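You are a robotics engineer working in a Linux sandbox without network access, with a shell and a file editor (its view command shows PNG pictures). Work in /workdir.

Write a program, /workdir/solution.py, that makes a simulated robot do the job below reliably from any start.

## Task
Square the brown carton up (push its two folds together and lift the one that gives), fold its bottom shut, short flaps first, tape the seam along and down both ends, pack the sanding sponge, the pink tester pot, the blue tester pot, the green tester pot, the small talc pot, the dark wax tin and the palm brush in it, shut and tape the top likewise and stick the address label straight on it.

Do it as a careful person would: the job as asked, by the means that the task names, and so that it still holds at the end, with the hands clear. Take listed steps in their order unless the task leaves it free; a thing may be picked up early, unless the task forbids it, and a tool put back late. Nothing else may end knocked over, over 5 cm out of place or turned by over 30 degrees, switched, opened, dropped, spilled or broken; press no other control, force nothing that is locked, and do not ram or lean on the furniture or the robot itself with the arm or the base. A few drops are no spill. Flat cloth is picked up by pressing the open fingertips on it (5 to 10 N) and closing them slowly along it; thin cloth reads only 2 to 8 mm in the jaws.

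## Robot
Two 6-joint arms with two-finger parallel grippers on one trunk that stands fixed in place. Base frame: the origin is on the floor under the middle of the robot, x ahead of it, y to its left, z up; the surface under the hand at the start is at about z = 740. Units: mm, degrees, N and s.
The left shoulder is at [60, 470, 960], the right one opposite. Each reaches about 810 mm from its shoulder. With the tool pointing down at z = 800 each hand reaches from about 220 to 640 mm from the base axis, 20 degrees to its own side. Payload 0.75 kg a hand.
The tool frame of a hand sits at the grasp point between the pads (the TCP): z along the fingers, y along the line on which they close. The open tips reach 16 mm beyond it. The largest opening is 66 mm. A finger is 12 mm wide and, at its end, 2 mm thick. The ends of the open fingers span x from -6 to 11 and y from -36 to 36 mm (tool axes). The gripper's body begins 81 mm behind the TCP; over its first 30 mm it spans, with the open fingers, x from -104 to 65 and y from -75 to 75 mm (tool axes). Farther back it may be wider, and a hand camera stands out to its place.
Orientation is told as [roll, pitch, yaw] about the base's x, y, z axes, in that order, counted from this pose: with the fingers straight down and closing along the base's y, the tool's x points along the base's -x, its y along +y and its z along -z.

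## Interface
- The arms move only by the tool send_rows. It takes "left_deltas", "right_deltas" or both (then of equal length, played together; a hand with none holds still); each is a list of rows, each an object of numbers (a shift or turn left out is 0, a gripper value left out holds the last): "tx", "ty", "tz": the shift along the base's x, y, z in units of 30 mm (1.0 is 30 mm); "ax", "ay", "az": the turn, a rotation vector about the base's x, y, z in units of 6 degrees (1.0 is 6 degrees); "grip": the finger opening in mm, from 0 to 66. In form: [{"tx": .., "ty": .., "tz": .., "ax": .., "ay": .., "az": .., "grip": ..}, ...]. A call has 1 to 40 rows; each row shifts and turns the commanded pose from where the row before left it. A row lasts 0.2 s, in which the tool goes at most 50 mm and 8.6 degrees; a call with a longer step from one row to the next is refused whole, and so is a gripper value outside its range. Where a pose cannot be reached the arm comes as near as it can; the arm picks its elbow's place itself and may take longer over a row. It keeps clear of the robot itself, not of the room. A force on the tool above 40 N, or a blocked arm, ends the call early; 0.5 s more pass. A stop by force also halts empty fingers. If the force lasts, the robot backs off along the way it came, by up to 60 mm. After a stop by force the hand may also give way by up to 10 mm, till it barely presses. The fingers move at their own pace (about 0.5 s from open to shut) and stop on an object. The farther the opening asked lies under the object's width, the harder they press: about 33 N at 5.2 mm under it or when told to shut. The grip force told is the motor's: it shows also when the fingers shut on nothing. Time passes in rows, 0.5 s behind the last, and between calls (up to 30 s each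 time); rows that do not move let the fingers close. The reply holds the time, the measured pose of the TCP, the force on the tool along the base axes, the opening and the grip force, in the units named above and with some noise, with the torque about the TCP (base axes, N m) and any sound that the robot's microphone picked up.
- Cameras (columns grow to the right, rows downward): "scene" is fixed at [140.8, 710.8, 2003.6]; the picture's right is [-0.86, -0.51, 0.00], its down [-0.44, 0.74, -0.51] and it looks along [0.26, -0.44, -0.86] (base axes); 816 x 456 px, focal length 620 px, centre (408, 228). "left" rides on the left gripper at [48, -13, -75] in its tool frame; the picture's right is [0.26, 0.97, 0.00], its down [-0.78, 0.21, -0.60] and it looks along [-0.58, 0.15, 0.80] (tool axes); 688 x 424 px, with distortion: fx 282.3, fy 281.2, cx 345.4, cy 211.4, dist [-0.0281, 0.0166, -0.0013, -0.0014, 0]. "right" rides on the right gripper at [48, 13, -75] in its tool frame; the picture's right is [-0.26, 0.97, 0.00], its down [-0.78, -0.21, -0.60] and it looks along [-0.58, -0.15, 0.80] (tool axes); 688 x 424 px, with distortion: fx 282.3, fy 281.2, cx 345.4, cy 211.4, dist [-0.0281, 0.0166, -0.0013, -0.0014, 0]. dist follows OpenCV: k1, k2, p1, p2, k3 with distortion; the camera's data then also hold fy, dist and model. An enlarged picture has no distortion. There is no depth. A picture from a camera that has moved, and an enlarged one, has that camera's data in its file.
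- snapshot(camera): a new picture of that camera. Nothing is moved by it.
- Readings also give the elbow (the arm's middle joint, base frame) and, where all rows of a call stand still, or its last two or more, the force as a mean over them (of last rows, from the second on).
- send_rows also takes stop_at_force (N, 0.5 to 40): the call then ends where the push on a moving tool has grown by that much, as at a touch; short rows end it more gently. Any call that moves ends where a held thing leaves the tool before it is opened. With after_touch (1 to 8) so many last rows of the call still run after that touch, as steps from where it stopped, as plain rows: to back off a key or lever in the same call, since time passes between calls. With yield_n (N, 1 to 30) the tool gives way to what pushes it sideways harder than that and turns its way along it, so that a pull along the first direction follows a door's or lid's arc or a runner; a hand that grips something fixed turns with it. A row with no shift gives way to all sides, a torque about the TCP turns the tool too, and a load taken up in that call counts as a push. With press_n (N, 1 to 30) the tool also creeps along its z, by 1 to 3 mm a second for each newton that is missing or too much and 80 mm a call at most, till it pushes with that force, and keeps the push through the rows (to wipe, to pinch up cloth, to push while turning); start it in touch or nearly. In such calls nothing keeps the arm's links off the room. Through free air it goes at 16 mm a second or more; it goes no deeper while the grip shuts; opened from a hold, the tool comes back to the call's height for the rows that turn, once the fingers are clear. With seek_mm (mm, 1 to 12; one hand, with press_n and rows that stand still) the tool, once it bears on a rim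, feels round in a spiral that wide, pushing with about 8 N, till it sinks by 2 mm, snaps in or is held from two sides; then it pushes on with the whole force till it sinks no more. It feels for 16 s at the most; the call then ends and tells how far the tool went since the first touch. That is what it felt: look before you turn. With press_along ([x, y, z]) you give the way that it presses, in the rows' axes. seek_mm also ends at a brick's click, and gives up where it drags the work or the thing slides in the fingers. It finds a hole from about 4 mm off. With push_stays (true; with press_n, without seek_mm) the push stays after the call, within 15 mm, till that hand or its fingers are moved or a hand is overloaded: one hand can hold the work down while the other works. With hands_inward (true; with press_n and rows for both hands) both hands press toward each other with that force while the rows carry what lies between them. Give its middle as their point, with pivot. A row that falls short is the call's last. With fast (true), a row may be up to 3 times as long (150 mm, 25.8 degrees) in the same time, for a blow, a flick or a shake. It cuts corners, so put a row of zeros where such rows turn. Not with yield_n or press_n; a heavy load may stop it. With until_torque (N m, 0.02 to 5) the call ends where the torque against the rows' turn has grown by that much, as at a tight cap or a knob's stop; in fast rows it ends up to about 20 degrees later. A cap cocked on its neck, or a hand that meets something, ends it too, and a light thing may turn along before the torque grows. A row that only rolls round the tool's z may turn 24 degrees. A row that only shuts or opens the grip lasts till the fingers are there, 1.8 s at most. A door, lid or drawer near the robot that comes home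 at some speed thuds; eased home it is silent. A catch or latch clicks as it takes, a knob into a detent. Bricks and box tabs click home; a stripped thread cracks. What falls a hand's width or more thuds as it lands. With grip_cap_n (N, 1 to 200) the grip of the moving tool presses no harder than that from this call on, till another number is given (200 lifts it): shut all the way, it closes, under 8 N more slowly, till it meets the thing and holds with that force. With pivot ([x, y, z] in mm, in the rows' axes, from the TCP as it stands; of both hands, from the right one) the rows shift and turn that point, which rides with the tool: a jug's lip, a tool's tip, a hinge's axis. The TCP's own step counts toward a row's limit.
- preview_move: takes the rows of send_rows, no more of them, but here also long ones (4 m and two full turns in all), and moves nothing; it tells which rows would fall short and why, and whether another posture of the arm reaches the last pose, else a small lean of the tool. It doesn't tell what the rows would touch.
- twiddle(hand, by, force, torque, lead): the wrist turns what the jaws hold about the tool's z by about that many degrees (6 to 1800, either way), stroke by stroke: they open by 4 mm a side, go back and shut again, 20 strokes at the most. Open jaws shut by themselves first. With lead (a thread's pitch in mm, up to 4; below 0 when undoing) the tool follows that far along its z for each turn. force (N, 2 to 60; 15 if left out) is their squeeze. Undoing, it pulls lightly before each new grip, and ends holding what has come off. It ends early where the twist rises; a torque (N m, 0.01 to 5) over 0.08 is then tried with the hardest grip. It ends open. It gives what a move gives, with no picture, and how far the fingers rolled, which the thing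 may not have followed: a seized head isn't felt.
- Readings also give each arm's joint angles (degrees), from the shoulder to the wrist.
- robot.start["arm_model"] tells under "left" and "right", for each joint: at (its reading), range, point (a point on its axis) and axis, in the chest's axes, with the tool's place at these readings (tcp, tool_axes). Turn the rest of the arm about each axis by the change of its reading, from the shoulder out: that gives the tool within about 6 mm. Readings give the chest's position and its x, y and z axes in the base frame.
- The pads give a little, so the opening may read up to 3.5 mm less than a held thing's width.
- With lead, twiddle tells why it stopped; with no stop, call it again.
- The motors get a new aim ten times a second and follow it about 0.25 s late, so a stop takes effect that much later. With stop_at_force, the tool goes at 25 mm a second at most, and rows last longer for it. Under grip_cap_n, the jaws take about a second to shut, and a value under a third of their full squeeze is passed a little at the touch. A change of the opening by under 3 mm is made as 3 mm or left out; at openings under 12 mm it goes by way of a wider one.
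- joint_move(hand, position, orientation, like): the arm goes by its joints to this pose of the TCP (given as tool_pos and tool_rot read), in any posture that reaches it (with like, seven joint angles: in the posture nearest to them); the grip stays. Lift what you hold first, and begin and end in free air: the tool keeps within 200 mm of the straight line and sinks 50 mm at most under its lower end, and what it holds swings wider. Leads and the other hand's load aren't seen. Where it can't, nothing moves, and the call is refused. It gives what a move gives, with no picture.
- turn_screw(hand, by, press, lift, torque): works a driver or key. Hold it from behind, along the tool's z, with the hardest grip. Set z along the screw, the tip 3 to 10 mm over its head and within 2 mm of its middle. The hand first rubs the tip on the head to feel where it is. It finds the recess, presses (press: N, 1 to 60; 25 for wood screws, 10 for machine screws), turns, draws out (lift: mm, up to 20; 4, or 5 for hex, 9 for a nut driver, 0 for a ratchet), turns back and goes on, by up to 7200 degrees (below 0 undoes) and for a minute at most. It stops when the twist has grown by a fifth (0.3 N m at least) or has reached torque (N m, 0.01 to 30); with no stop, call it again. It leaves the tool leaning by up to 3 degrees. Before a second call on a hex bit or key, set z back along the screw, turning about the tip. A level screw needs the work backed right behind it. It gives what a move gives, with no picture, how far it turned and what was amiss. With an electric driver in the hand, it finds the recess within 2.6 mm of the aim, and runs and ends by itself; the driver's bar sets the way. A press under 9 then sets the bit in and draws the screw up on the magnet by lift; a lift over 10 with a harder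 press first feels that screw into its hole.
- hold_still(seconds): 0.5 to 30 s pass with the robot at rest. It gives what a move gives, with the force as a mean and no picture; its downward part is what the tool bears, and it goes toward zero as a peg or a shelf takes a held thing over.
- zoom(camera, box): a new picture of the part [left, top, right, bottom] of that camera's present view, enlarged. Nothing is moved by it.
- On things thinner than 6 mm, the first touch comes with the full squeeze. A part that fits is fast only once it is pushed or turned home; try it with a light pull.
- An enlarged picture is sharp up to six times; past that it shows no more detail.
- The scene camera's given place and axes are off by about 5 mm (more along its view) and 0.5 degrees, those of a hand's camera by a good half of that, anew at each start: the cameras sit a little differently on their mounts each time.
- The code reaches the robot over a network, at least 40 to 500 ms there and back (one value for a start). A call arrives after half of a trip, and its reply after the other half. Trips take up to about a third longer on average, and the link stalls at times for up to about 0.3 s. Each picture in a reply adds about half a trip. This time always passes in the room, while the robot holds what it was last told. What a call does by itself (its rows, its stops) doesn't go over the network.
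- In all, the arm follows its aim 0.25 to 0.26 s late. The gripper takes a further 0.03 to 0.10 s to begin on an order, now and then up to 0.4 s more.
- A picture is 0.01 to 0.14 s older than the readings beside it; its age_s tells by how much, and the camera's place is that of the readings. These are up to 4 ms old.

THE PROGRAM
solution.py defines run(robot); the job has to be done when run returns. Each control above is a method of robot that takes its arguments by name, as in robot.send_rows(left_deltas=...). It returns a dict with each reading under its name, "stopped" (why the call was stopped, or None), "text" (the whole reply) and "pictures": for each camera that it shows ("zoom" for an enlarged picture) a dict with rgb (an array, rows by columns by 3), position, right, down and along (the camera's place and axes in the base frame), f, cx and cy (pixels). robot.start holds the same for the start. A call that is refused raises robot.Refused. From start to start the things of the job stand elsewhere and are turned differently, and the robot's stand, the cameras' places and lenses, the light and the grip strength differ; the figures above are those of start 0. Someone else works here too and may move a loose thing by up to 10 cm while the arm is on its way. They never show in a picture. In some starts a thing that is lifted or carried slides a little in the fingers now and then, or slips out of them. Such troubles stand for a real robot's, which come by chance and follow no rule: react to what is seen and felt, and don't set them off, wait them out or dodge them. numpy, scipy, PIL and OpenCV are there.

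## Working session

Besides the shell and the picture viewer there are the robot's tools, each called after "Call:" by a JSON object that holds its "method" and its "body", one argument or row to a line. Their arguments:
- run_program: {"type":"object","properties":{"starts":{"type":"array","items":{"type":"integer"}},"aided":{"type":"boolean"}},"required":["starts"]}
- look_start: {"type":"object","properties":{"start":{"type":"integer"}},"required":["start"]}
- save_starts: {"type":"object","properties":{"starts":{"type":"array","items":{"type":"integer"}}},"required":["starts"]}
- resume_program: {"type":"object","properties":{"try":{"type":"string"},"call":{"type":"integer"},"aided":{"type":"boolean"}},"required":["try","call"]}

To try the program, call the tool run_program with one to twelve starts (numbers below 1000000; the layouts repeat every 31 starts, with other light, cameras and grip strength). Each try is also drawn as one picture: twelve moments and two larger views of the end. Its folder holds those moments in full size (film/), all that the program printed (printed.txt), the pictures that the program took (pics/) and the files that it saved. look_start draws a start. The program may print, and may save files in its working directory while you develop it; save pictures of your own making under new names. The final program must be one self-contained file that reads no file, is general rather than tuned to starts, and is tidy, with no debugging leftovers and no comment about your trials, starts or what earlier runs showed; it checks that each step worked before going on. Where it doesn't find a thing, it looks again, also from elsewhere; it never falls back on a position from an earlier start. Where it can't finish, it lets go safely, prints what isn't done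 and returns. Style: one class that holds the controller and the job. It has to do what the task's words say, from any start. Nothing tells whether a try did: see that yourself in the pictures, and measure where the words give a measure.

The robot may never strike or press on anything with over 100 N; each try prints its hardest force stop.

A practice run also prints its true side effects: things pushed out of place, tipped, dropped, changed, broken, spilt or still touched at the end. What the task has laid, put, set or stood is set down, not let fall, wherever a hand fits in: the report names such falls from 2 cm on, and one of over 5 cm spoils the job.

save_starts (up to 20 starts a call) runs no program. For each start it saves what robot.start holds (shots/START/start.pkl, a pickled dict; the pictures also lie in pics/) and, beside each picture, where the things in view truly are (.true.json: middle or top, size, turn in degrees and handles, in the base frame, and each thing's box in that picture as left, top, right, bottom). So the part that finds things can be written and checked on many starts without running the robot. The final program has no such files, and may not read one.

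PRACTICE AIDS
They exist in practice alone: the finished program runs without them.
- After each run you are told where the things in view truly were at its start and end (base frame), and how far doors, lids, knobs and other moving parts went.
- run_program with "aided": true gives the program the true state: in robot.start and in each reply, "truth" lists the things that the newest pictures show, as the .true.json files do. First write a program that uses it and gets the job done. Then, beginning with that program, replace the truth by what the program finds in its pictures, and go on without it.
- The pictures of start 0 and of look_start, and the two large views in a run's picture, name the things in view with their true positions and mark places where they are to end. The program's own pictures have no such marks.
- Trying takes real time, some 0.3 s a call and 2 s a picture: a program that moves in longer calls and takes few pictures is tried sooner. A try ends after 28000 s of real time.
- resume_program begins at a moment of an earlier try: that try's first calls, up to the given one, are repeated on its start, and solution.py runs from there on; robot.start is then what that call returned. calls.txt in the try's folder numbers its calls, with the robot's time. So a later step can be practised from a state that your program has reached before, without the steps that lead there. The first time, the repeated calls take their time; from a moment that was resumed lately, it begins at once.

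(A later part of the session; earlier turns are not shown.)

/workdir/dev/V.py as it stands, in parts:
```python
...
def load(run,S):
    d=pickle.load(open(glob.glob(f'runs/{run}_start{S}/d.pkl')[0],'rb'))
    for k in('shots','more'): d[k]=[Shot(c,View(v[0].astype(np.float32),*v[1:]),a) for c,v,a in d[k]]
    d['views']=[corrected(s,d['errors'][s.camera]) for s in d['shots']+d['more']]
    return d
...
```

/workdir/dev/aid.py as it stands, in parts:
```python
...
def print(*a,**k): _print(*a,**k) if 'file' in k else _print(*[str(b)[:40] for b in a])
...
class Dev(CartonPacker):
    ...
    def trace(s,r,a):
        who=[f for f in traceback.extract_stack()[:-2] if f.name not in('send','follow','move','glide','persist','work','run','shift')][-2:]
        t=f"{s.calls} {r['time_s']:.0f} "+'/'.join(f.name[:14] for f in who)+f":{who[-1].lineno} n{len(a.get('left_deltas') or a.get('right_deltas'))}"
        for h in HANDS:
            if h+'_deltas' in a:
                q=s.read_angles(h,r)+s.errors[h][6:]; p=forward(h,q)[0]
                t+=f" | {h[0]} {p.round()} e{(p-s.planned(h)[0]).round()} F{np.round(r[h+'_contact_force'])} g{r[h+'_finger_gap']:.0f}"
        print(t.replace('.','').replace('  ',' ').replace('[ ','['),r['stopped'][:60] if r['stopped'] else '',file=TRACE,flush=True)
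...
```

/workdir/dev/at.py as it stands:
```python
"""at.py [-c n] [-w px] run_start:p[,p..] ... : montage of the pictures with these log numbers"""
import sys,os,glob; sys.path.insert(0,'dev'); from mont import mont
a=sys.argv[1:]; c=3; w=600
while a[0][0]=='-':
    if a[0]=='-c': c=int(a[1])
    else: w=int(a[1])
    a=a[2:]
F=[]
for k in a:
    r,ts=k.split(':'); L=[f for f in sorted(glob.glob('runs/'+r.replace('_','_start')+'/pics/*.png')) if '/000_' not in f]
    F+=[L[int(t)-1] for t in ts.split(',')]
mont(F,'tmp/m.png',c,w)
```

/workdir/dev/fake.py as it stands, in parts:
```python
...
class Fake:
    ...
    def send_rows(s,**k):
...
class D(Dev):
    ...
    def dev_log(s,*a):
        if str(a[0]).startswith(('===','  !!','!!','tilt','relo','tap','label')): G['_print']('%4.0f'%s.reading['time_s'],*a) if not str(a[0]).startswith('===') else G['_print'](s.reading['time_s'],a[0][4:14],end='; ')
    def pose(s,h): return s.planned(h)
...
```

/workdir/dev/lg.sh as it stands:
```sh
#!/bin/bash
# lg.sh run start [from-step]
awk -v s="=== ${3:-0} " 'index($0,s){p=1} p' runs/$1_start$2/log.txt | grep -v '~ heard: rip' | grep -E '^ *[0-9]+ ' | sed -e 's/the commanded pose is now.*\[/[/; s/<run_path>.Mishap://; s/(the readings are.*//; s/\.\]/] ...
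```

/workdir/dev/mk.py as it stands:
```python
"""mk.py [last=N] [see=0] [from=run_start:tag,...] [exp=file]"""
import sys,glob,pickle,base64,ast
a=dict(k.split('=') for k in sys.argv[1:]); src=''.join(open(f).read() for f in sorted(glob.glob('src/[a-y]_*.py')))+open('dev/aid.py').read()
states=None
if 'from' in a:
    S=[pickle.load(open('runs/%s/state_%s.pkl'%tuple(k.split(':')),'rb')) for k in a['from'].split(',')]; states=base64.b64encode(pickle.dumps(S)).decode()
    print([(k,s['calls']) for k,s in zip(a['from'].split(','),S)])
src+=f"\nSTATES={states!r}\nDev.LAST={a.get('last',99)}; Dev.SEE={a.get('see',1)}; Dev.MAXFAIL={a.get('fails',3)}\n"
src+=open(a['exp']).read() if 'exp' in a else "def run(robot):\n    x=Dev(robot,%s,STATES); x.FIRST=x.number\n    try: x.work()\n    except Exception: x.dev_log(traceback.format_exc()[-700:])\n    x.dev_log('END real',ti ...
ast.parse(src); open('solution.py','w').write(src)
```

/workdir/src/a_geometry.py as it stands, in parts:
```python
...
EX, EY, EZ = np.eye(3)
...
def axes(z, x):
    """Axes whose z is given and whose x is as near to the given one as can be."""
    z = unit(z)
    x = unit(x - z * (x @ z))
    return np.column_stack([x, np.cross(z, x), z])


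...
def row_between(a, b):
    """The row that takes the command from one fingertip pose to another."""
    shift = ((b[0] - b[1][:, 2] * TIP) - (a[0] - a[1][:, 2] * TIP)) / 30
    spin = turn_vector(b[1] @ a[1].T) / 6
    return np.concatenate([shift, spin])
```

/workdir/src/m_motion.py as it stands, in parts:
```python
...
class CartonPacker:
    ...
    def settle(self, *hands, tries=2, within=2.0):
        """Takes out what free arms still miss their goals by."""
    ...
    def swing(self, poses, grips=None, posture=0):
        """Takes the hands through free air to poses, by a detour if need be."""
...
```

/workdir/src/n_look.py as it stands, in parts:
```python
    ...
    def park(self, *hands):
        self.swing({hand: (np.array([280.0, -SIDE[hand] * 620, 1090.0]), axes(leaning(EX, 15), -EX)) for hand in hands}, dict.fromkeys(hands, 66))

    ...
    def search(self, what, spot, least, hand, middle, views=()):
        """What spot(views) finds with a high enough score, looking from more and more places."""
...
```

```bash
cd /workdir && grep -B3 -A2 -m1 'take_gun.*stopped' runs/080_start1/trace.txt | cut -c1-130; grep -B5 -A1 -m2 'turn_over.*stopped' runs/080_start0/trace.txt | cut -c1-170; dev/lg.sh 080 0 5 | head -14 | cut -c1-150; echo; dev/lg.sh 080 11 2 | head -14| cut -c1-150; grep -B4 -A1 -m1 'tuck.*stopped' runs/080_start11/trace.txt | cut -c1-170;  for s in 3 15; do grep  -m14 'push_folds/push_folds' runs/080_start$s/trace.txt | cut -c1-170 | tail -12 | head -8; done
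```

```text
152 327 shut_long_flap/fold_long_flap:1453 n4 | r [394 -123 1017] e[-2 -0 -2] F[3 1 -4] g0 
154 330 tour/swing:942 n10 | r [419 -229 1054] e[-1 1 -1] F[13 2 -0] g66 
157 339 take_gun/swing:942 n38 | r [341 -393 873] e[2 2 6] F[6 2 -2] g46 
160 342 take_gun/take_gun:1506 n4 | r [350 -395 806] e[-0 2 17] F[2 -2 6] g46 stopped in row 4 (right hand): the force on the tool
161 344 take_gun/take_gun:1506 n5 | r [350 -393 806] e[-1 4 18] F[2 -2 8] g46 stopped in row 5 (right hand): the force on the tool
163 345 <lambda>/grip:885 n3 | l [347 -25 943] e[-0 -1 1] F[2 -3 5] g51 | r [350 -393 807] e[0 0 1] F[2 3 -4] g66 
450 880 <module>/turn_over:1640 n3 | l [413 30 974] e[0 -15 87] F[1 -1 -6] g41 | r [515 -130 904] e[-30 44 17] F[-17 -4  2] g40 
451 885 <module>/turn_over:1641 n17 | l [352 127 1022] e[-11 -21 72] F[7 -4 -3] g41 | r [384 -85 952] e[-24 22  2] F[9 3 -6] g40 
453 888 <module>/turn_over:1644 n13 | l [351 126 1035] e[-12 -21 85] F[0 1 3] g41 | r [385 -85 955] e[-23 22  5] F[4 2 -5] g40 
454 892 <module>/turn_over:1644 n13 | l [345 125 1034] e[-18 -22 84] F[-6 2 3] g41 | r [382 -85 963] e[-26 22 13] F[-8 -3 3] g40 
455 895 <module>/turn_over:1644 n13 | l [341 125 1035] e[-22 -22 85] F[-5 2 4] g41 | r [380 -84 963] e[-28 23 13] F[-8 -3 3] g40 
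457 898 <module>/turn_over:1646 n13 | l [348 119 957] e[-15 -28 124] F[4 -3 -4] g41 | r [391 -62 943] e[-16 45 110] F[2 2 1] g40 stopped in row 11 (right hand): the force
458 902 <module>/turn_over:1646 n23 | l [367 121 948] e[4 -26 115] F[-2 1 1] g41 | r [389 -65 945] e[-18 42 112] F[1 1 2] g40 stopped in row 15 (left hand): the force on 
460 904 <lambda>/lower_carton:1343 n16 | l [368 121 948] e[1 -0 60] F[1 -0 -1] g41 | r [390 -64 945] e[1 1 60] F[1 2 0] g40 stopped in row 5 (left hand): the force on the
 860 === 5 turn the carton over: call 440 real 1368 cpu 30
 860 !! limit right [8.5 70.8 17 53.1 110.9 77.5] ['turn_over', 'approach', 'swing', 'glide']
 870 approach v27 [481 -64] -22 sk 88 [86 92 86 94] sh 0.48 | [480 -64 880] yaw -22 V- tilt 0 th 88 fb90 lb90 rb92
 870 !! limit right [8.6 76.5 17 61.8 110 76 ] ['persist', 'persist', 'turn_over', 'move']
 872 !! limit right [8.6 76.5 17 61.8 110 76 ] ['persist', 'persist', 'turn_over', 'settle']
 873 !! limit right [8.6 76.5 17 61.8 110 76 ] ['persist', 'persist', 'turn_over', 'settle']
 874 !! limit right [12.5 76.5 17 62.6 106.6 77.9] ['persist', 'persist', 'turn_over', 'move']
 879 pinched l [413 32 951] err [-0 -13 89] F [-4 6 2] gap 41.4 r [511 -131 865] err [-34 43 3] F [11 2 0] gap 40.0
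 879 !! limit right [12.5 75.8 17 62.8 107 78.6] ['persist', 'persist', 'turn_over', 'move']
 885 >> up p145 [362 28 881] yaw -37 V- tilt 0 th 88 fb90 bb90 lb90 rb91
 895 >> 180 p146 [371 33 881] yaw -33 V- tilt 0 th 88 fb90 bb90 lb90 rb91
 895 !! stopped stopped in row 11 (right hand): the force on the tool passed its limit at 40 N 
 898 !! stopped stopped in row 15 (left hand): the force on the tool passed its limit at 40 N 
 902 >> trouble p147 [380 47 880] yaw -33 V- tilt 0 th 88 fb90 bb90 lb90 rb91

 228 === 2 stand it bottom up: call 101 real 252 cpu 12
 228 tilt 40 9.22
 234 approach v5 [429 -62] -87 sk 85 sh 0.41 | [427 -62 829] yaw -87 N+ tilt 0 th 85 
 244 pinched l [322 56 834] err [2 1 -0] F [0 -3 0] gap 2.5 r [333 -187 834] err [1 2 -1] F [-2 -6 4] gap 2.5
 259 find v6 [386 20] -89 sk 88 [-7 -3 0 -0] sh 0.43 | [383 19 881] yaw -89 V- tilt 0 th 89 lb-7 rb-4
 259 === 3 crease the bottom's short flaps: call 119 real 300 cpu 14
 262 approach v7 [386 19] -89 sk 88 [-7 -3 0 0] sh 0.46 | [383 19 881] yaw -89 V- tilt 0 th 89 lb-7 rb-4
 270 pinched l [383 144 998] err [-2 -1 15] F [8 -9 3] gap 2.5 r [387 -108 978] err [-0 -3 -5] F [6 8 0] gap 2.5
 296 find v8 [367 16] -81 sk 79 [13 17 -1 -1] sh 0.49 | [365 16 881] yaw -81 V- tilt 0 th 78 lb13 rb16
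 296 === 4 shut and tape the bottom: call 138 real 347 cpu 14
 302 approach v9 [367 16] -81 sk 78 [11 17 -1 -1] sh 0.42 | [365 16 881] yaw -81 V- tilt 0 th 78 lb13 rb16
 309 !! stopped stopped in row 30 (left hand): the force on the tool passed its limit at 40 N 
 316 !! stopped stopped in row 7 (left hand): the force on the tool passed its limit at 40 N 
 318 >> trouble p54 [370 8 879] yaw -79 V- tilt 1 th 90 lb108 rb146
139 302 approach/swing:942 n18 | l [340 188 1088] e[-1 3 18] F[9 -5 4] g40 | r [393 -155 1065] e[-1 -3 -5] F[-9 -5 -5] g40 
143 306 seal/tuck_short_fla:1390 n7 | l [344 162 1012] e[-1 3 17] F[-6 5 -3] g40 | r [388 -129 991] e[-2 -3 -4] F[1 0 3] g40 
144 308 tuck_short_fla/settle:871 n1 | l [344 159 994] e[-1 1 -1] F[0 -1 4] g40 | r [389 -127 991] e[-1 -2 -4] F[-4 -3 -4] g40 
145 309 tuck_short_fla/settle:871 n1 | r [393 -125 996] e[3 1 1] F[-1 -2 -5] g40 
146 316 seal/tuck_short_fla:1392 n30 | l [382 102 928] e[29 -5 50] F[6 -8 7] g40 | r [383 -63 886] e[2 10 8] F[6 10 2] g40 stopped in row 30 (left hand): the force on the
147 318 seal/tuck_short_fla:1392 n7 | l [379 106 926] e[26 -1 48] F[-2 1 4] g40 | r [378 -71 878] e[-4 3 -0] F[5 5 3] g40 stopped in row 7 (left hand): the force on the t
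69 161 push_folds/push_folds:1244 n4 | l [374 243 755] e[-1 -2 1] F[2 -1 4] g0 | r [406 -197 757] e[-2 3 3] F[0 2 6] g0 
72 165 push_folds/push_folds:1246 n4 | l [374 247 740] e[-1 2 -1] F[-4 2 3] g0 | r [411 -201 742] e[2 -0 1] F[-6 -1 9] g0 
73 168 push_folds/push_folds:1254 n13 | l [378 238 740] e[2 8 -0] F[-11 16 19] g0 | r [412 -195 740] e[5 -11 -0] F[-7 -14 12] g0 
74 172 push_folds/push_folds:1258 n15 | l [377 226 740] e[1 -4 0] F[-4 20 2] g0 | r [414 -190 771] e[8 -7 1] F[2 -21 -6] g0 
76 175 push_folds/push_folds:1262 n9 | l [377 226 740] e[1 -4 0] F[-4 19 4] g0 | r [413 -186 797] e[7 -11 -1] F[1 -21 -4] g0 
77 182 push_folds/push_folds:1269 n33 | l [391 201 740] e[11 16 -0] F[-9 20 15] g0 | r [415 -188 866] e[10 -19 -5] F[0 -10 -3] g0 
79 192 push_folds/push_folds:1281 n40 | l [387 85 912] e[0 1 0] F[-6 6 2] g0 | r [401 -95 902] e[2 -7 -4] F[-4 -6 0] g0 
80 194 push_folds/push_folds:1281 n10 | l [387 84 912] e[-0 1 0] F[-5 5 2] g0 | r [401 -94 902] e[2 -6 -4] F[-3 -5 1] g0 
59 143 push_folds/push_folds:1254 n13 | l [427 280 744] e[10 10 4] F[-5 14 11] g0 | r [398 -143 740] e[-1 3 0] F[-2 -9 7] g0 
60 146 push_folds/push_folds:1258 n15 | l [427 279 744] e[10 9 4] F[-4 -0 1] g0 | r [404 -141 771] e[5 2 1] F[-0 -0 4] g0 stopped in row 12 (left hand): the arm was block
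61 149 push_folds/push_folds:1258 n10 | l [397 232 744] e[-20 -38  4] F[-4 3 3] g0 | r [369 -106 771] e[-30 37  1] F[5 5 -4] g0 
63 152 push_folds/push_folds:1262 n9 | l [395 232 744] e[-21 -38  4] F[-1 1 1] g0 | r [371 -102 793] e[-28 33 -5] F[1 2 -6] g0 
64 160 push_folds/push_folds:1269 n33 | l [414 217 751] e[-0 -8 11] F[-11  5 24] g0 | r [385 -125 855] e[-15  5 -15] F[1 1 -7] g0 
66 169 push_folds/push_folds:1281 n40 | l [404 120 917] e[-6 -3 5] F[-6 3 2] g0 | r [394 -49 892] e[-10 -1 -14] F[-8 -8 -2] g0 
67 172 push_folds/push_folds:1281 n10 | l [404 120 917] e[-6 -3 5] F[-4 2 2] g0 | r [394 -49 892] e[-9 -1 -14] F[-6 -7 -0] g0 
69 178 push_folds/push_folds:1283 n24 | l [410 193 752] e[-4 -8 10] F[5 -4 3] g0 | r [391 -125 869] e[-9  1 -14] F[10 9 -2] g0 
```

```bash
cd /workdir && python3 dev/at.py -c 3 -w 640 080_1:64,65,66 080_11:52,54 080_0:145
```

```text
(no output)
```

View /workdir/tmp/m.png

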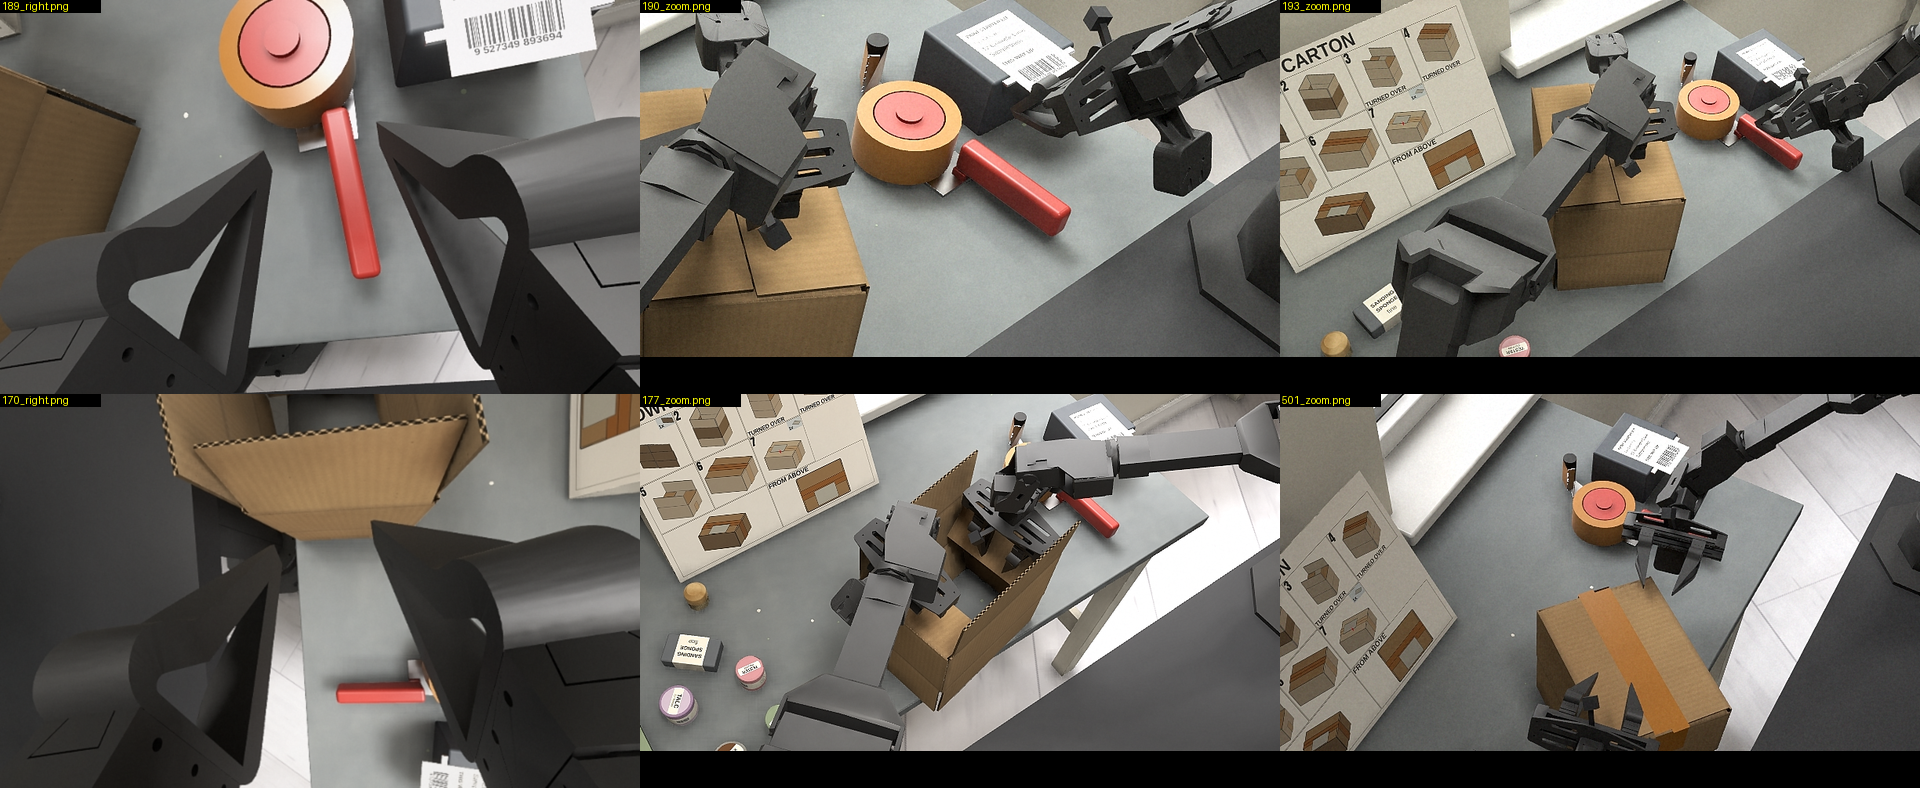

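```bash
cd /workdir && awk '$2>=255 && $2<=296' runs/080_start11/trace.txt | cut -c1-150; grep 'take_gun' runs/080_start1/trace.txt | sed -n 4,10p | cut -c1-110
cat > tmp/exp.py <<'E'
def run(robot):
    x=Dev(robot,400); x.park('left')
    def hold(tip,lean): return np.array(tip,float),axes(np.array([np.sin(np.radians(lean)),0,-np.cos(np.radians(lean))]),EX)
    x.swing({'right':hold([400,-345,930],30)},{'right':46}); x.settle('right')
    def prev(poses):
        rows=[];a=x.pose('right')
        for p in poses: rows.append(dict(zip(("tx","ty","tz","ax","ay","az"),map(float,row_between(a,p))))); a=p
        return robot.preview_move(right_deltas=rows)
    first=1
    for lean in (40,30,20):
      for y in (-240,-290,-345,-395,-450):
        out=[]
        for z in (745,790,830,870,910):
            xs=list(range(420,220,-8)); r=prev([hold([420,y,930],lean)]+[hold([k,y,z],lean) for k in xs]); t=r['text']
            import re; m=re.search(r'row (\d+)',t)
            out.append(xs[int(m.group(1))-2] if m and 'short' in t else None)
            if first and m: first=0; x.dev_log(t[:700])
        x.dev_log(lean,y,out)
    for d in ({'tx':1.5,'ty':.5},):
        r=robot.send_rows(right_deltas=[{'tz':1}]*3+[d]*14); x.dev_log({k:v for k,v in r.items() if k not in('pictures','text')}); x.dev_log(r['text'])
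E
python3 dev/mk.py exp=tmp/exp.py
```

```text
115 257 <module>/stand:1328 n10 | l [390 151 1048] e[-1 -0 5] F[10 -7 4] g40 | r [391 -111 1049] e[-1 1 6] F[11 11 5] g40 
116 259 tour/swing:942 n18 | l [389 151 1103] e[-30 -135  43] F[-11 10 -10] g66 | r [389 -110 1100] e[63 9 30] F[-4 -4 -2] g66 
120 262 approach/swing:942 n17 | l [386 149 1140] e[2 -13 94] F[-9 7 -6] g56 | r [389 -110 1100] e[2 13 54] F[-3 -2 -1] g55 
124 266 crease_short_f/carry_by_short:1355 n6 | l [390 131 1061] e[5 -13 78] F[12 -11  7] g56 | r [389 -90 1031] e[2 15 49] F[1 1 4] g55 
125 268 carry_by_short/settle:871 n4 | l [383 142 998] e[-2 -2 15] F[6 -8 1] g56 | r [386 -107 977] e[-1 -2 -6] F[7 11 1] g55 
126 270 pinch_flaps/grip:885 n3 | l [383 144 998] e[-2 -1 15] F[8 -9 3] g2 | r [387 -108 978] e[-0 -3 -5] F[6 8 0] g2 
127 272 crease_short_f/carry_by_short:1359 n4 | l [384 145 999] e[-3 0 16] F[5 -5 3] g2 | r [385 -107 977] e[-1 -3 -6] F[6 9 3] g2 
128 273 <module>/crease_short_f:1370 n3 | l [383 127 1000] e[-4 -2 18] F[-6 8 -2] g2 | r [385 -115 976] e[-1 -1 -5] F[7 12 1] g2 
129 277 <module>/crease_short_f:1372 n16 | l [382 124 996] e[-5 -3 15] F[7 -13  2] g2 
130 279 crease_short_f/grip:885 n3 | l [384 127 996] e[-3 1 15] F[3 -5 -0] g31 
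131 282 <module>/crease_short_f:1374 n10 | l [383 222 1084] e[-3 2 19] F[7 -4 5] g31 
132 288 <module>/crease_short_f:1372 n24 | r [387 -90 976] e[1 -4 -5] F[8 15 2] g2 
133 289 crease_short_f/grip:885 n3 | r [386 -90 975] e[-1 -3 -6] F[5 8 0] g31 
134 292 <module>/crease_short_f:1374 n10 | r [387 -184 1062] e[1 -5 -4] F[7 7 4] g31 
135 296 tour/swing:942 n15 | l [417 288 1075] e[-2 2 15] F[-9 -1 -2] g66 | r [326 -123 1066] e[-0 -4 -4] F[7 6 2] g66 
180 382 take_gun/swing:942 n38 | r [354 -396 856] e[10  1 -10] F[6 5 -1] g46 
188 403 take_gun/swing:942 n40 | r [372 -387 874] e[30 9 7] F[6 5 -2] g46 
189 405 take_gun/swing:942 n6 | r [351 -392 856] e[9  4 -11] F[7 5 -2] g46 
192 407 take_gun/take_gun:1506 n4 | r [358 -395 776] e[8  3 -13] F[-4 -1 5] g46 
193 408 take_gun/settle:871 n1 | r [356 -396 791] e[5 2 3] F[5 2 -7] g46 
194 408 take_gun/settle:871 n1 | r [353 -400 792] e[3 -2 3] F[8  2 -11] g46 
195 410 take_gun/take_gun:1508 n5 | r [385 -398 749] e[-1 -2 -2] F[-4 -0 5] g46 
```

Call:
{"method": "run_program", "body": {
  "starts": [6]
}}

```text
start 6: the program ran to its end; ended at 36 s after 79 calls; force stops 0; side effects: none; picture: runs/081_start6/film.png
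truly, at the start (base frame, mm): sanding sponge middle [463.0, 418.0, 752.0], turned 6.0 degrees; brown carton inside top [242.0, -32.0, 828.0], turned -68.0 degrees; pink tester pot middle [306.0, 299.0, 762.0], turned 102.0 degrees; blue tester pot middle [436.0, 298.0, 762.0], turned -174.0 degrees; green tester pot middle [267.0, 189.0, 762.0], turned -129.0 degrees; small talc pot middle [331.0, 371.0, 762.0], turned 175.0 degrees; dark wax tin middle [218.0, 309.0, 753.0], turned -44.0 degrees; palm brush middle [396.0, 178.0, 761.0], turned -45.0 degrees; address label middle [447.0, -517.0, 815.0], turned -94.0 degrees; brown carton left top flap middle [362.0, 55.0, 749.0], turned to 0.0 degrees (shut 90.0, open 0.0); brown carton front top flap middle [379.0, 24.0, 742.0], turned to 0.0 degrees (shut 90.0, open 0.0); brown carton left wall middle [274.0, 19.0, 749.0], turned to 2.0 degrees (shut 90.0, open 0.0); brown carton left bottom flap middle [186.0, -17.0, 749.0], turned to 0.0 degrees (shut 90.0, open 0.0); brown carton back top flap middle [444.0, -133.0, 752.0], turned to 0.0 degrees (shut 90.0, open 0.0); brown carton back wall middle [353.0, -170.0, 752.0], turned to 178.0 degrees (shut 90.0, open 0.0); cross rail middle [362.0, 474.0, 746.0], turned 0.0 degrees
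truly, at the end (base frame, mm): sanding sponge middle [463.0, 418.0, 752.0], turned 6.0 degrees; brown carton inside top [242.0, -32.0, 828.0], turned -68.0 degrees; pink tester pot middle [306.0, 299.0, 762.0], turned 102.0 degrees; blue tester pot middle [436.0, 298.0, 762.0], turned -174.0 degrees; green tester pot middle [267.0, 189.0, 762.0], turned -129.0 degrees; small talc pot middle [331.0, 371.0, 762.0], turned 175.0 degrees; dark wax tin middle [218.0, 309.0, 753.0], turned -44.0 degrees; palm brush middle [396.0, 178.0, 761.0], turned -45.0 degrees; address label middle [447.0, -517.0, 815.0], turned -94.0 degrees; rose apron middle [255.0, 640.0, 766.0], turned -90.0 degrees; rose apron middle [325.0, 640.0, 766.0], turned -90.0 degrees; rose apron middle [395.0, 640.0, 766.0], turned -90.0 degrees; brown carton right top flap middle [454.0, -167.0, 745.0], turned to -0.0 degrees (shut 90.0, open 0.0); drying board middle [362.0, 640.0, 747.0], turned -90.0 degrees; brown carton back top flap middle [444.0, -133.0, 752.0], turned to 0.0 degrees (shut 90.0, open 0.0); cross rail middle [362.0, 530.0, 746.0], turned 0.0 degrees
truly, parts that move: brown carton left top flap turns from 90 (shut) to 0 (open) degrees: 0 at the start, 0 to 0 on the way, 0 at the end; brown carton front top flap turns from 90 (shut) to 0 (open) degrees: 0 at the start, 0 to 0 on the way, 0 at the end; brown carton left wall turns from 90 (shut) to 0 (open) degrees: 2 at the start, 2 to 2 on the way, 2 at the end; brown carton left bottom flap turns from 90 (shut) to 0 (open) degrees: 0 at the start, 0 to 0 on the way, 0 at the end; brown carton back top flap turns from 90 (shut) to 0 (open) degrees: 0 at the start, 0 to 0 on the way, 0 at the end; brown carton back wall turns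 from 90 (shut) to 0 (open) degrees: 178 at the start, 178 to 178 on the way, 178 at the end; brown carton back bottom flap turns from 90 (shut) to 0 (open) degrees: 0 at the start, 0 to 0 on the way, 0 at the end; brown carton right top flap turns from 90 (shut) to 0 (open) degrees: -0 at the start, -0 to -0 on the way, -0 at the end
```

```bash
cd /workdir && cat runs/081_start6/log.txt | cut -c1-900
```

```text
  10 right hand would fall short: row 12, 13, 14, 15, 16, 17, 18, 19, 20, 21, 22, 23, 24, 25, 26 (row 12: the arm would meet the robot's body; short by 8.0 mm and 0.0 degrees; no clear posture reaches the last pose from here)
  10 40 -240 [340, 340, None, None, None]
  10 40 -290 [340, 340, None, None, None]
  10 40 -345 [340, 340, 252, None, None]
  10 40 -395 [340, 340, 324, 308, 252]
  10 40 -450 [420, 420, 420, 420, 284]
  10 30 -240 [332, 308, None, None, None]
  10 30 -290 [332, 308, None, None, None]
  10 30 -345 [332, 300, None, None, None]
  10 30 -395 [332, 316, 308, 260, None]
  10 30 -450 [420, 420, 316, 284, 244]
  10 20 -240 [324, None, None, None, None]
  10 20 -290 [324, None, None, None, None]
  10 20 -345 [324, None, None, None, None]
  10 20 -395 [324, 300, 268, None, None]
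  10 20 -450 [324, 308, 284, 252, None]
  10 {'stopped': None, 'time_s': 36.3, 'left_tool_pos': [270.4, 614.2, 1107.7], 'left_tool_rot': [0.1, -15.0, 0.1], 'left_contact_force': [1.7, 1.3, 1.1], 'left_wrist_torque': [0.03, -0.02, -0.01], 'left_finger_gap': 66.0, 'left_gripper_force': 0.1, 'left_joint angles': [-42.2, -26.8, 0.0, 108.0, 9.9, 87.5, -41.6], 'left_elbow': [-1.0, 414.8, 1255.1], 'right_tool_pos': [669.0, -250.0, 1034.8], 'right_tool_rot': [0.0, 30.5, -179.9], 'right_contact_force': [-1.0, -1.0, 1.8], 'right_wrist_torque': [0.05, -0.26, -0.02], 'right_finger_gap': 46.0, 'right_gripper_force': 0.1, 'right_joint angles': [23.4, 53.1, 0.0, 14.6, -11.7, 83.9, -158.5], 'right_elbow': [313.0, -361.1, 1092.8], 'right hand out of reach, approached as far as the arm can': 'row 10 (row 10: the arm is stretched; short by 43.0 mm and 0.0 degrees)', "right joints allow a turn about the tool's z of": [330.0, -10.0], 'chest positi
  10 time_s: 36.3
left_tool_pos: [270.4, 614.2, 1107.7]
left_tool_rot: [0.1, -15.0, 0.1]
left_contact_force: [1.7, 1.3, 1.1]
left_wrist_torque: [0.03, -0.02, -0.01]
left_finger_gap: 66.0
left_gripper_force: 0.1
left_joint angles: [-42.2, -26.8, 0.0, 108.0, 9.9, 87.5, -41.6]
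left_elbow: [-1.0, 414.8, 1255.1]
right_tool_pos: [669.0, -250.0, 1034.8]
right_tool_rot: [0.0, 30.5, -179.9]
right_contact_force: [-1.0, -1.0, 1.8]
right_wrist_torque: [0.05, -0.26, -0.02]
right_finger_gap: 46.0
right_gripper_force: 0.1
right_joint angles: [23.4, 53.1, 0.0, 14.6, -11.7, 83.9, -158.5]
right_elbow: [313.0, -361.1, 1092.8]
right hand out of reach, approached as far as the arm can: row 10 (row 10: the arm is stretched; short by 43.0 mm and 0.0 degrees)
right joints allow a turn about the tool's z of: [330.0, -10.0]
chest position: [-0.1, -0.0, 959.9]
chest axes: [[1.0, 0.0, 0.0], [0.0, 1.0, 0.0], [0.0, 0.0, 1.0]]
```

```bash
cd /workdir && python3 - <<'E'
import re,glob
for f in sorted(glob.glob('runs/080_start*/trace.txt')):
    prev={'l':0,'r':0}; out=[]
    for L in open(f):
        for h,e in re.findall(r'\| ([lr]) \[[^\]]*\] e\[([^\]]*)\]',L):
            e=sum(float(x)**2 for x in e.split())**.5
            if e>28 and prev[h]<20 and 'stopped' not in L: out.append(f"{L.split()[1]}s {L.split()[2][:26]} {h}{e:.0f}")
            prev[h]=e
    print(f[9:17],'; '.join(out))
E
grep -h -m1 -o 'stopped in row.*' runs/0[5-7]*/printed.txt | awk '{print length($0), $0}' | sort -n | tail -1 | cut -c1-600; grep -rh -m1 -o 'commanded pose is now.*' runs/*/printed.txt runs/*/log.txt | head -3 | cut -c1-300; sed -n 1,200p src/a_geometry.py | grep -n -A14 -E "^def (postures|row_between|margin|between)" ; grep -n -E "^(LOWEST|HIGHEST|SAG|PLAY|STIFF)" src/a_geometry.py
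```

```text
start0/t 102s square_up/drag_flat:1224 l28; 800s tape/settle:871 r30; 831s seal/tape:1607 l37; 878s <module>/turn_over:1636 r56
start1/t 347s let_go/<lambda>:1897 l35; 403s take_gun/swing:942 r32; 576s take_gun/swing:942 r29
start11/ 259s tour/swing:942 l145; 259s tour/swing:942 r70; 470s take_gun/swing:942 r37; 493s take_gun/swing:942 r36; 511s take_gun/take_gun:1506 r97; 525s let_go/<lambda>:1897 r91
start13/ 420s take_gun/take_gun:1506 r72; 434s let_go/<lambda>:1897 r64; 471s let_go/<lambda>:1897 r72; 571s let_go/<lambda>:1897 r58
start15/ 149s push_folds/push_folds:1258 l43; 149s push_folds/push_folds:1258 r48
start19/ 178s pick/swing:942 l29; 478s take_gun/take_gun:1506 r32; 491s let_go/<lambda>:1897 r88; 609s let_go/<lambda>:1897 r175; 658s let_go/<lambda>:1897 r78
start3/t 418s take_gun/swing:942 r38; 443s take_gun/swing:942 r39
start4/t 466s take_gun/swing:942 r37; 541s seal/tape:1575 r48; 630s let_go/<lambda>:1897 r28; 761s seal/tape:1575 r51; 791s seal/tape:1589 r29; 926s seal/tape:1575 r52; 956s seal/tape:1589 r40
start6/t 433s take_gun/take_gun:1506 r82; 446s let_go/<lambda>:1897 r68; 573s let_go/<lambda>:1897 r86; 627s let_go/<lambda>:1897 l44; 627s let_go/<lambda>:1897 r45
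start9/t 699s seal/tape:1575 r58; 726s seal/tape:1589 r33
160 stopped in row 4 (right hand): the force on the tool passed its limit at 40 N (the readings are from after the stop); the commanded pose is now the measured one
commanded pose is now the measured one [[409.7, 273.0, 756.9], [0.0, 0.0, 2.1], [447.0, -153.6, 758.1], [2.2, 1.2, 1.6]] stopped in row 4 (left hand): the force on the tool passed its limit at 40 N (the readings are from after the stop); the commanded pose is now the measured one
commanded pose is now the measured one
commanded pose is now the 
128:def postures(hand, pose):
129-    """The two sets of joint angles for a pose; out of reach, those of the stretched arm."""
130-    s = SIDE[hand]
131-    wrist = pose[0] - pose[1][:, 2] * HAND - SHOULDER[hand]
132-    swivel = bearing(wrist)
133-    bend = np.arccos(np.clip((wrist @ wrist - UPPER_ARM**2 - FOREARM**2) / (2 * UPPER_ARM * FOREARM), -1, 0.995))
134-    lift = np.arctan2(norm(wrist[:2]), wrist[2]) - np.arctan2(FOREARM * np.sin(bend), UPPER_ARM + FOREARM * np.cos(bend))
135-    lift, bend = np.degrees(lift), np.degrees(bend)
136-    rest = (about_z(swivel) @ about_y(lift + bend)).T @ pose[1]
137-    pitch = np.degrees(np.arccos(np.clip(rest[2, 2], -1, 1)))
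138-    roll, spin = bearing(rest[:, 2]), bearing([-rest[2, 0], rest[2, 1]])
139-    arm = [s * swivel, lift - CRANK, bend + CRANK]
140-    return [np.array(arm + [s * roll, pitch, s * spin]),
141-            np.array(arm + [wrap(s * roll + 180), -pitch, wrap(s * spin + 180)])]
142-
--
152:def margin(q):
153-    """Degrees to the nearest end of a joint's range."""
154-    return float(np.minimum(q - LOWEST, HIGHEST - q).min())
155-
156-
157-def reach(hand, pose):
158-    return max(margin(q) for q in postures(hand, pose))
159-
160-
161:def between(a, b, share):
162-    """The pose (with its force) part of the way from a to b."""
163-    return (a[0] + (b[0] - a[0]) * share, turn(turn_vector(b[1] @ a[1].T) * share) @ a[1], a[2] + (b[2] - a[2]) * share)
164-
165-
166:def margin_along(hand, q, poses):
167-    """The least margin on the straight way through poses, begun at the angles q."""
168-    least = margin(q)
169-    for a, b in zip(poses, poses[1:]):
170-        for share in (0.25, 0.5, 0.75, 1.0):
171-            q = inverse(hand, between((*a[:2], 0.0), (*b[:2], 0.0), share), q)
172-            least = min(least, margin(q))
173-    return least
174-
175-
176:def row_between(a, b):
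177-    """The row that takes the command from one fingertip pose to another."""
178-    shift = ((b[0] - b[1][:, 2] * TIP) - (a[0] - a[1][:, 2] * TIP)) / 30
179-    spin = turn_vector(b[1] @ a[1].T) / 6
180-    return np.concatenate([shift, spin])
181-
25:LOWEST = np.array([-175.0, -104.0, 20.0, -175.0, -105.0, -175.0])
26:HIGHEST = np.array([175.0, 70.0, 178.0, 175.0, 126.0, 175.0])
27:SAG = np.array([0.0, -0.9, -0.55, 0.0, 0.13, 0.05])
28:PLAY = np.array([0.11, 0.66, 0.44, 0.2, 0.24, 0.26])
29:STIFFNESS = np.array([80.0, 235.0, 280.0, 60.0, 200.0, 40.0])
```

```bash
cd /workdir && grep -h ' cal ' runs/080_start*/log.txt | cut -c1-170; python3 - <<'E'
import pickle
s=pickle.load(open('shots/11/start.pkl','rb'))
m=s['arm_model']['right']; print([j['range'] for j in m['joints']] if 'joints' in m else m)
E
sed -n 100,127p src/a_geometry.py; sed -n 143,151p src/a_geometry.py; sed -n 1,12p src/a_geometry.py
```

```text
  80 cal [467.1 -46.2 -83.8] off [-8.9 -2. ] L [ 1.4  0.3  0.  -3.   0.1  2.7] R [ 2.   0.1  0.5 -5.8  0.1 -1.5] 304241201433255434424
  78 cal [412.2 -73.  -75.7] off [ 4.5 -0.3] L [-0.8 -0.4  0.4  2.  -1.4  0.6] R [ 0.3  0.   0.2 -0.4 -2.5  0. ] 304530404245432584545
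  84 cal [417.8 -60.1 -82.7] off [-4.9 -3.1] L [ 2.1  0.1  0.2 -4.  -0.6  3.5] R [-1.1 -0.5  0.5  2.   1.4  0.7] 313452316555132373435
  74 cal [495.1  68.8 -90.5] off [-1.8 -1.2] L [ 0.1  0.6 -0.5  0.4 -0.3 -2.6] R [-0.7  0.1 -0.1  1.7  0.3 -0. ] 415351504534345433345
  96 cal [433.8  54.4 -74.3] off [ 2.8 -6.4] L [ 0.6 -0.2 -0.3  0.1 -1.3 -4.3] R [ 0.7  0.4 -0.2 -3.3 -0.6  2.3] 404331324423355483442
  88 cal [300.3   4.5 -73.6] off [-1.3  4.7] L [-0.8 -0.2  0.1  0.8  1.8 -0.1] R [ 0.4  0.4 -1.2  0.7  1.6  2.5] 221230201232021313524
  90 cal [421.6  23.9 -85.8] off [-3.2 -0.7] L [-0.7 -0.2  0.5  2.6 -0.6  1.9] R [-0.6 -0.1  0.5  1.5  0.4  2.4] 535352304414539433635
  89 cal [358.7 -44.  -74.9] off [-8.4  2.2] L [ 1.1 -0.1  0.5 -3.4  1.4  0.8] R [ 2.1  0.1  0.1 -3.2 -0.7 -3.2] 514230404345034464645
  92 cal [316.  -91.1 -67.4] off [-4.   0.9] L [ 0.3 -0.2  0.4 -1.9  1.  -0.5] R [ 2.  -0.   0.5 -4.2 -1.8  0.4] 233023403202633244222
  75 cal [420.2  60.5 -86.7] off [-10.9   4.2] L [ 1.4 -0.3  0.6 -4.3  2.1  0.3] R [ 0.5 -0.3  0.1  0.3  1.7  0.7] 412143424504545414322
{'at': [57.14, 40.86, 0.0, 48.52, 0.01, 91.71, 56.89], 'range': [[-175.0, 175.0], [-104.0, 70.0], [0.0, 0.0], [2.0, 178.0], [-175.0, 175.0], [-105.0, 126.0], [-175.0, 175.0]], 'point': [[60.0, -470.0, -48.0], [60.0, -470.0, 0.0], [60.0, -470.0, 0.0], [190.9, -267.3, 187.9], [299.5, -99.3, 190.1], [353.7, -15.3, 191.2], [352.6, -17.0, 86.5]], 'axis': [[0.0, 0.0, 1.0], [-0.84, 0.5426, 0.0], [0.0, 0.0, 0.0], [-0.84, 0.5426, 0.0], [0.5426, 0.8399, 0.0108], [-0.84, 0.5426, 0.0002], [-0.0105, -0.0159, -0.9998]], 'slides': [False, False, False, False, False, False, False], 'tcp': [351.7, -18.5, -8.5], 'tool_axes': [[-0.9999, -0.0034, 0.0098], [-0.0036, 0.9999, -0.0158], [-0.0097, -0.0159, -0.9998]]}
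def backed(pose, distance):
    return shifted(pose, -pose[1][:, 2] * distance)


def chain(hand, q):
    """Fingertip, tool axes, elbow, wrist and the six joint axes at the angles q."""
    s = SIDE[hand]
    base = about_z(s * q[0])
    elbow = SHOULDER[hand] + base @ about_y(q[1] + CRANK)[:, 2] * UPPER_ARM
    forearm = base @ about_y(q[1] + q[2])
    wrist = elbow + forearm[:, 2] * FOREARM
    rolled = forearm @ about_z(s * q[3])
    tool = rolled @ about_y(q[4]) @ about_z(s * q[5])
    joints = np.array([s * EZ, base[:, 1], base[:, 1], s * forearm[:, 2], rolled[:, 1], s * tool[:, 2]])
    return wrist + tool[:, 2] * HAND, tool, elbow, wrist, joints


def forward(hand, q):
    return chain(hand, q)[:2]


def joint_torques(hand, q, force, point=None):
    """What the joints bear (N m) when the tool pushes with this force at its tip or at a point."""
    tip, _, elbow, wrist, joints = chain(hand, q)
    levers = (tip if point is None else point) - np.array([SHOULDER[hand]] * 2 + [elbow] + [wrist] * 3)
    return np.sum(joints * np.cross(levers, force), axis=1) / 1000



def inverse(hand, pose, near):
    """The joint angles for a pose that lie nearest to the given ones."""
    both = postures(hand, pose)
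    for q in both:
        q[[3, 5]] = near[[3, 5]] + wrap(q[[3, 5]] - near[[3, 5]])
    return min(both, key=lambda q: np.abs(q - near).sum())


"""Squares up a flat carton, tapes its bottom, packs it, tapes its top and labels it.

Units are mm, degrees and N, in the base frame. A hand's pose is (fingertip position, axes).
The carton's frame lies in its middle: u along the seam, v across it, w from bottom to top.
"""
from collections import namedtuple
from contextlib import suppress
from functools import partial
from itertools import permutations, product

import cv2
import numpy as np
```

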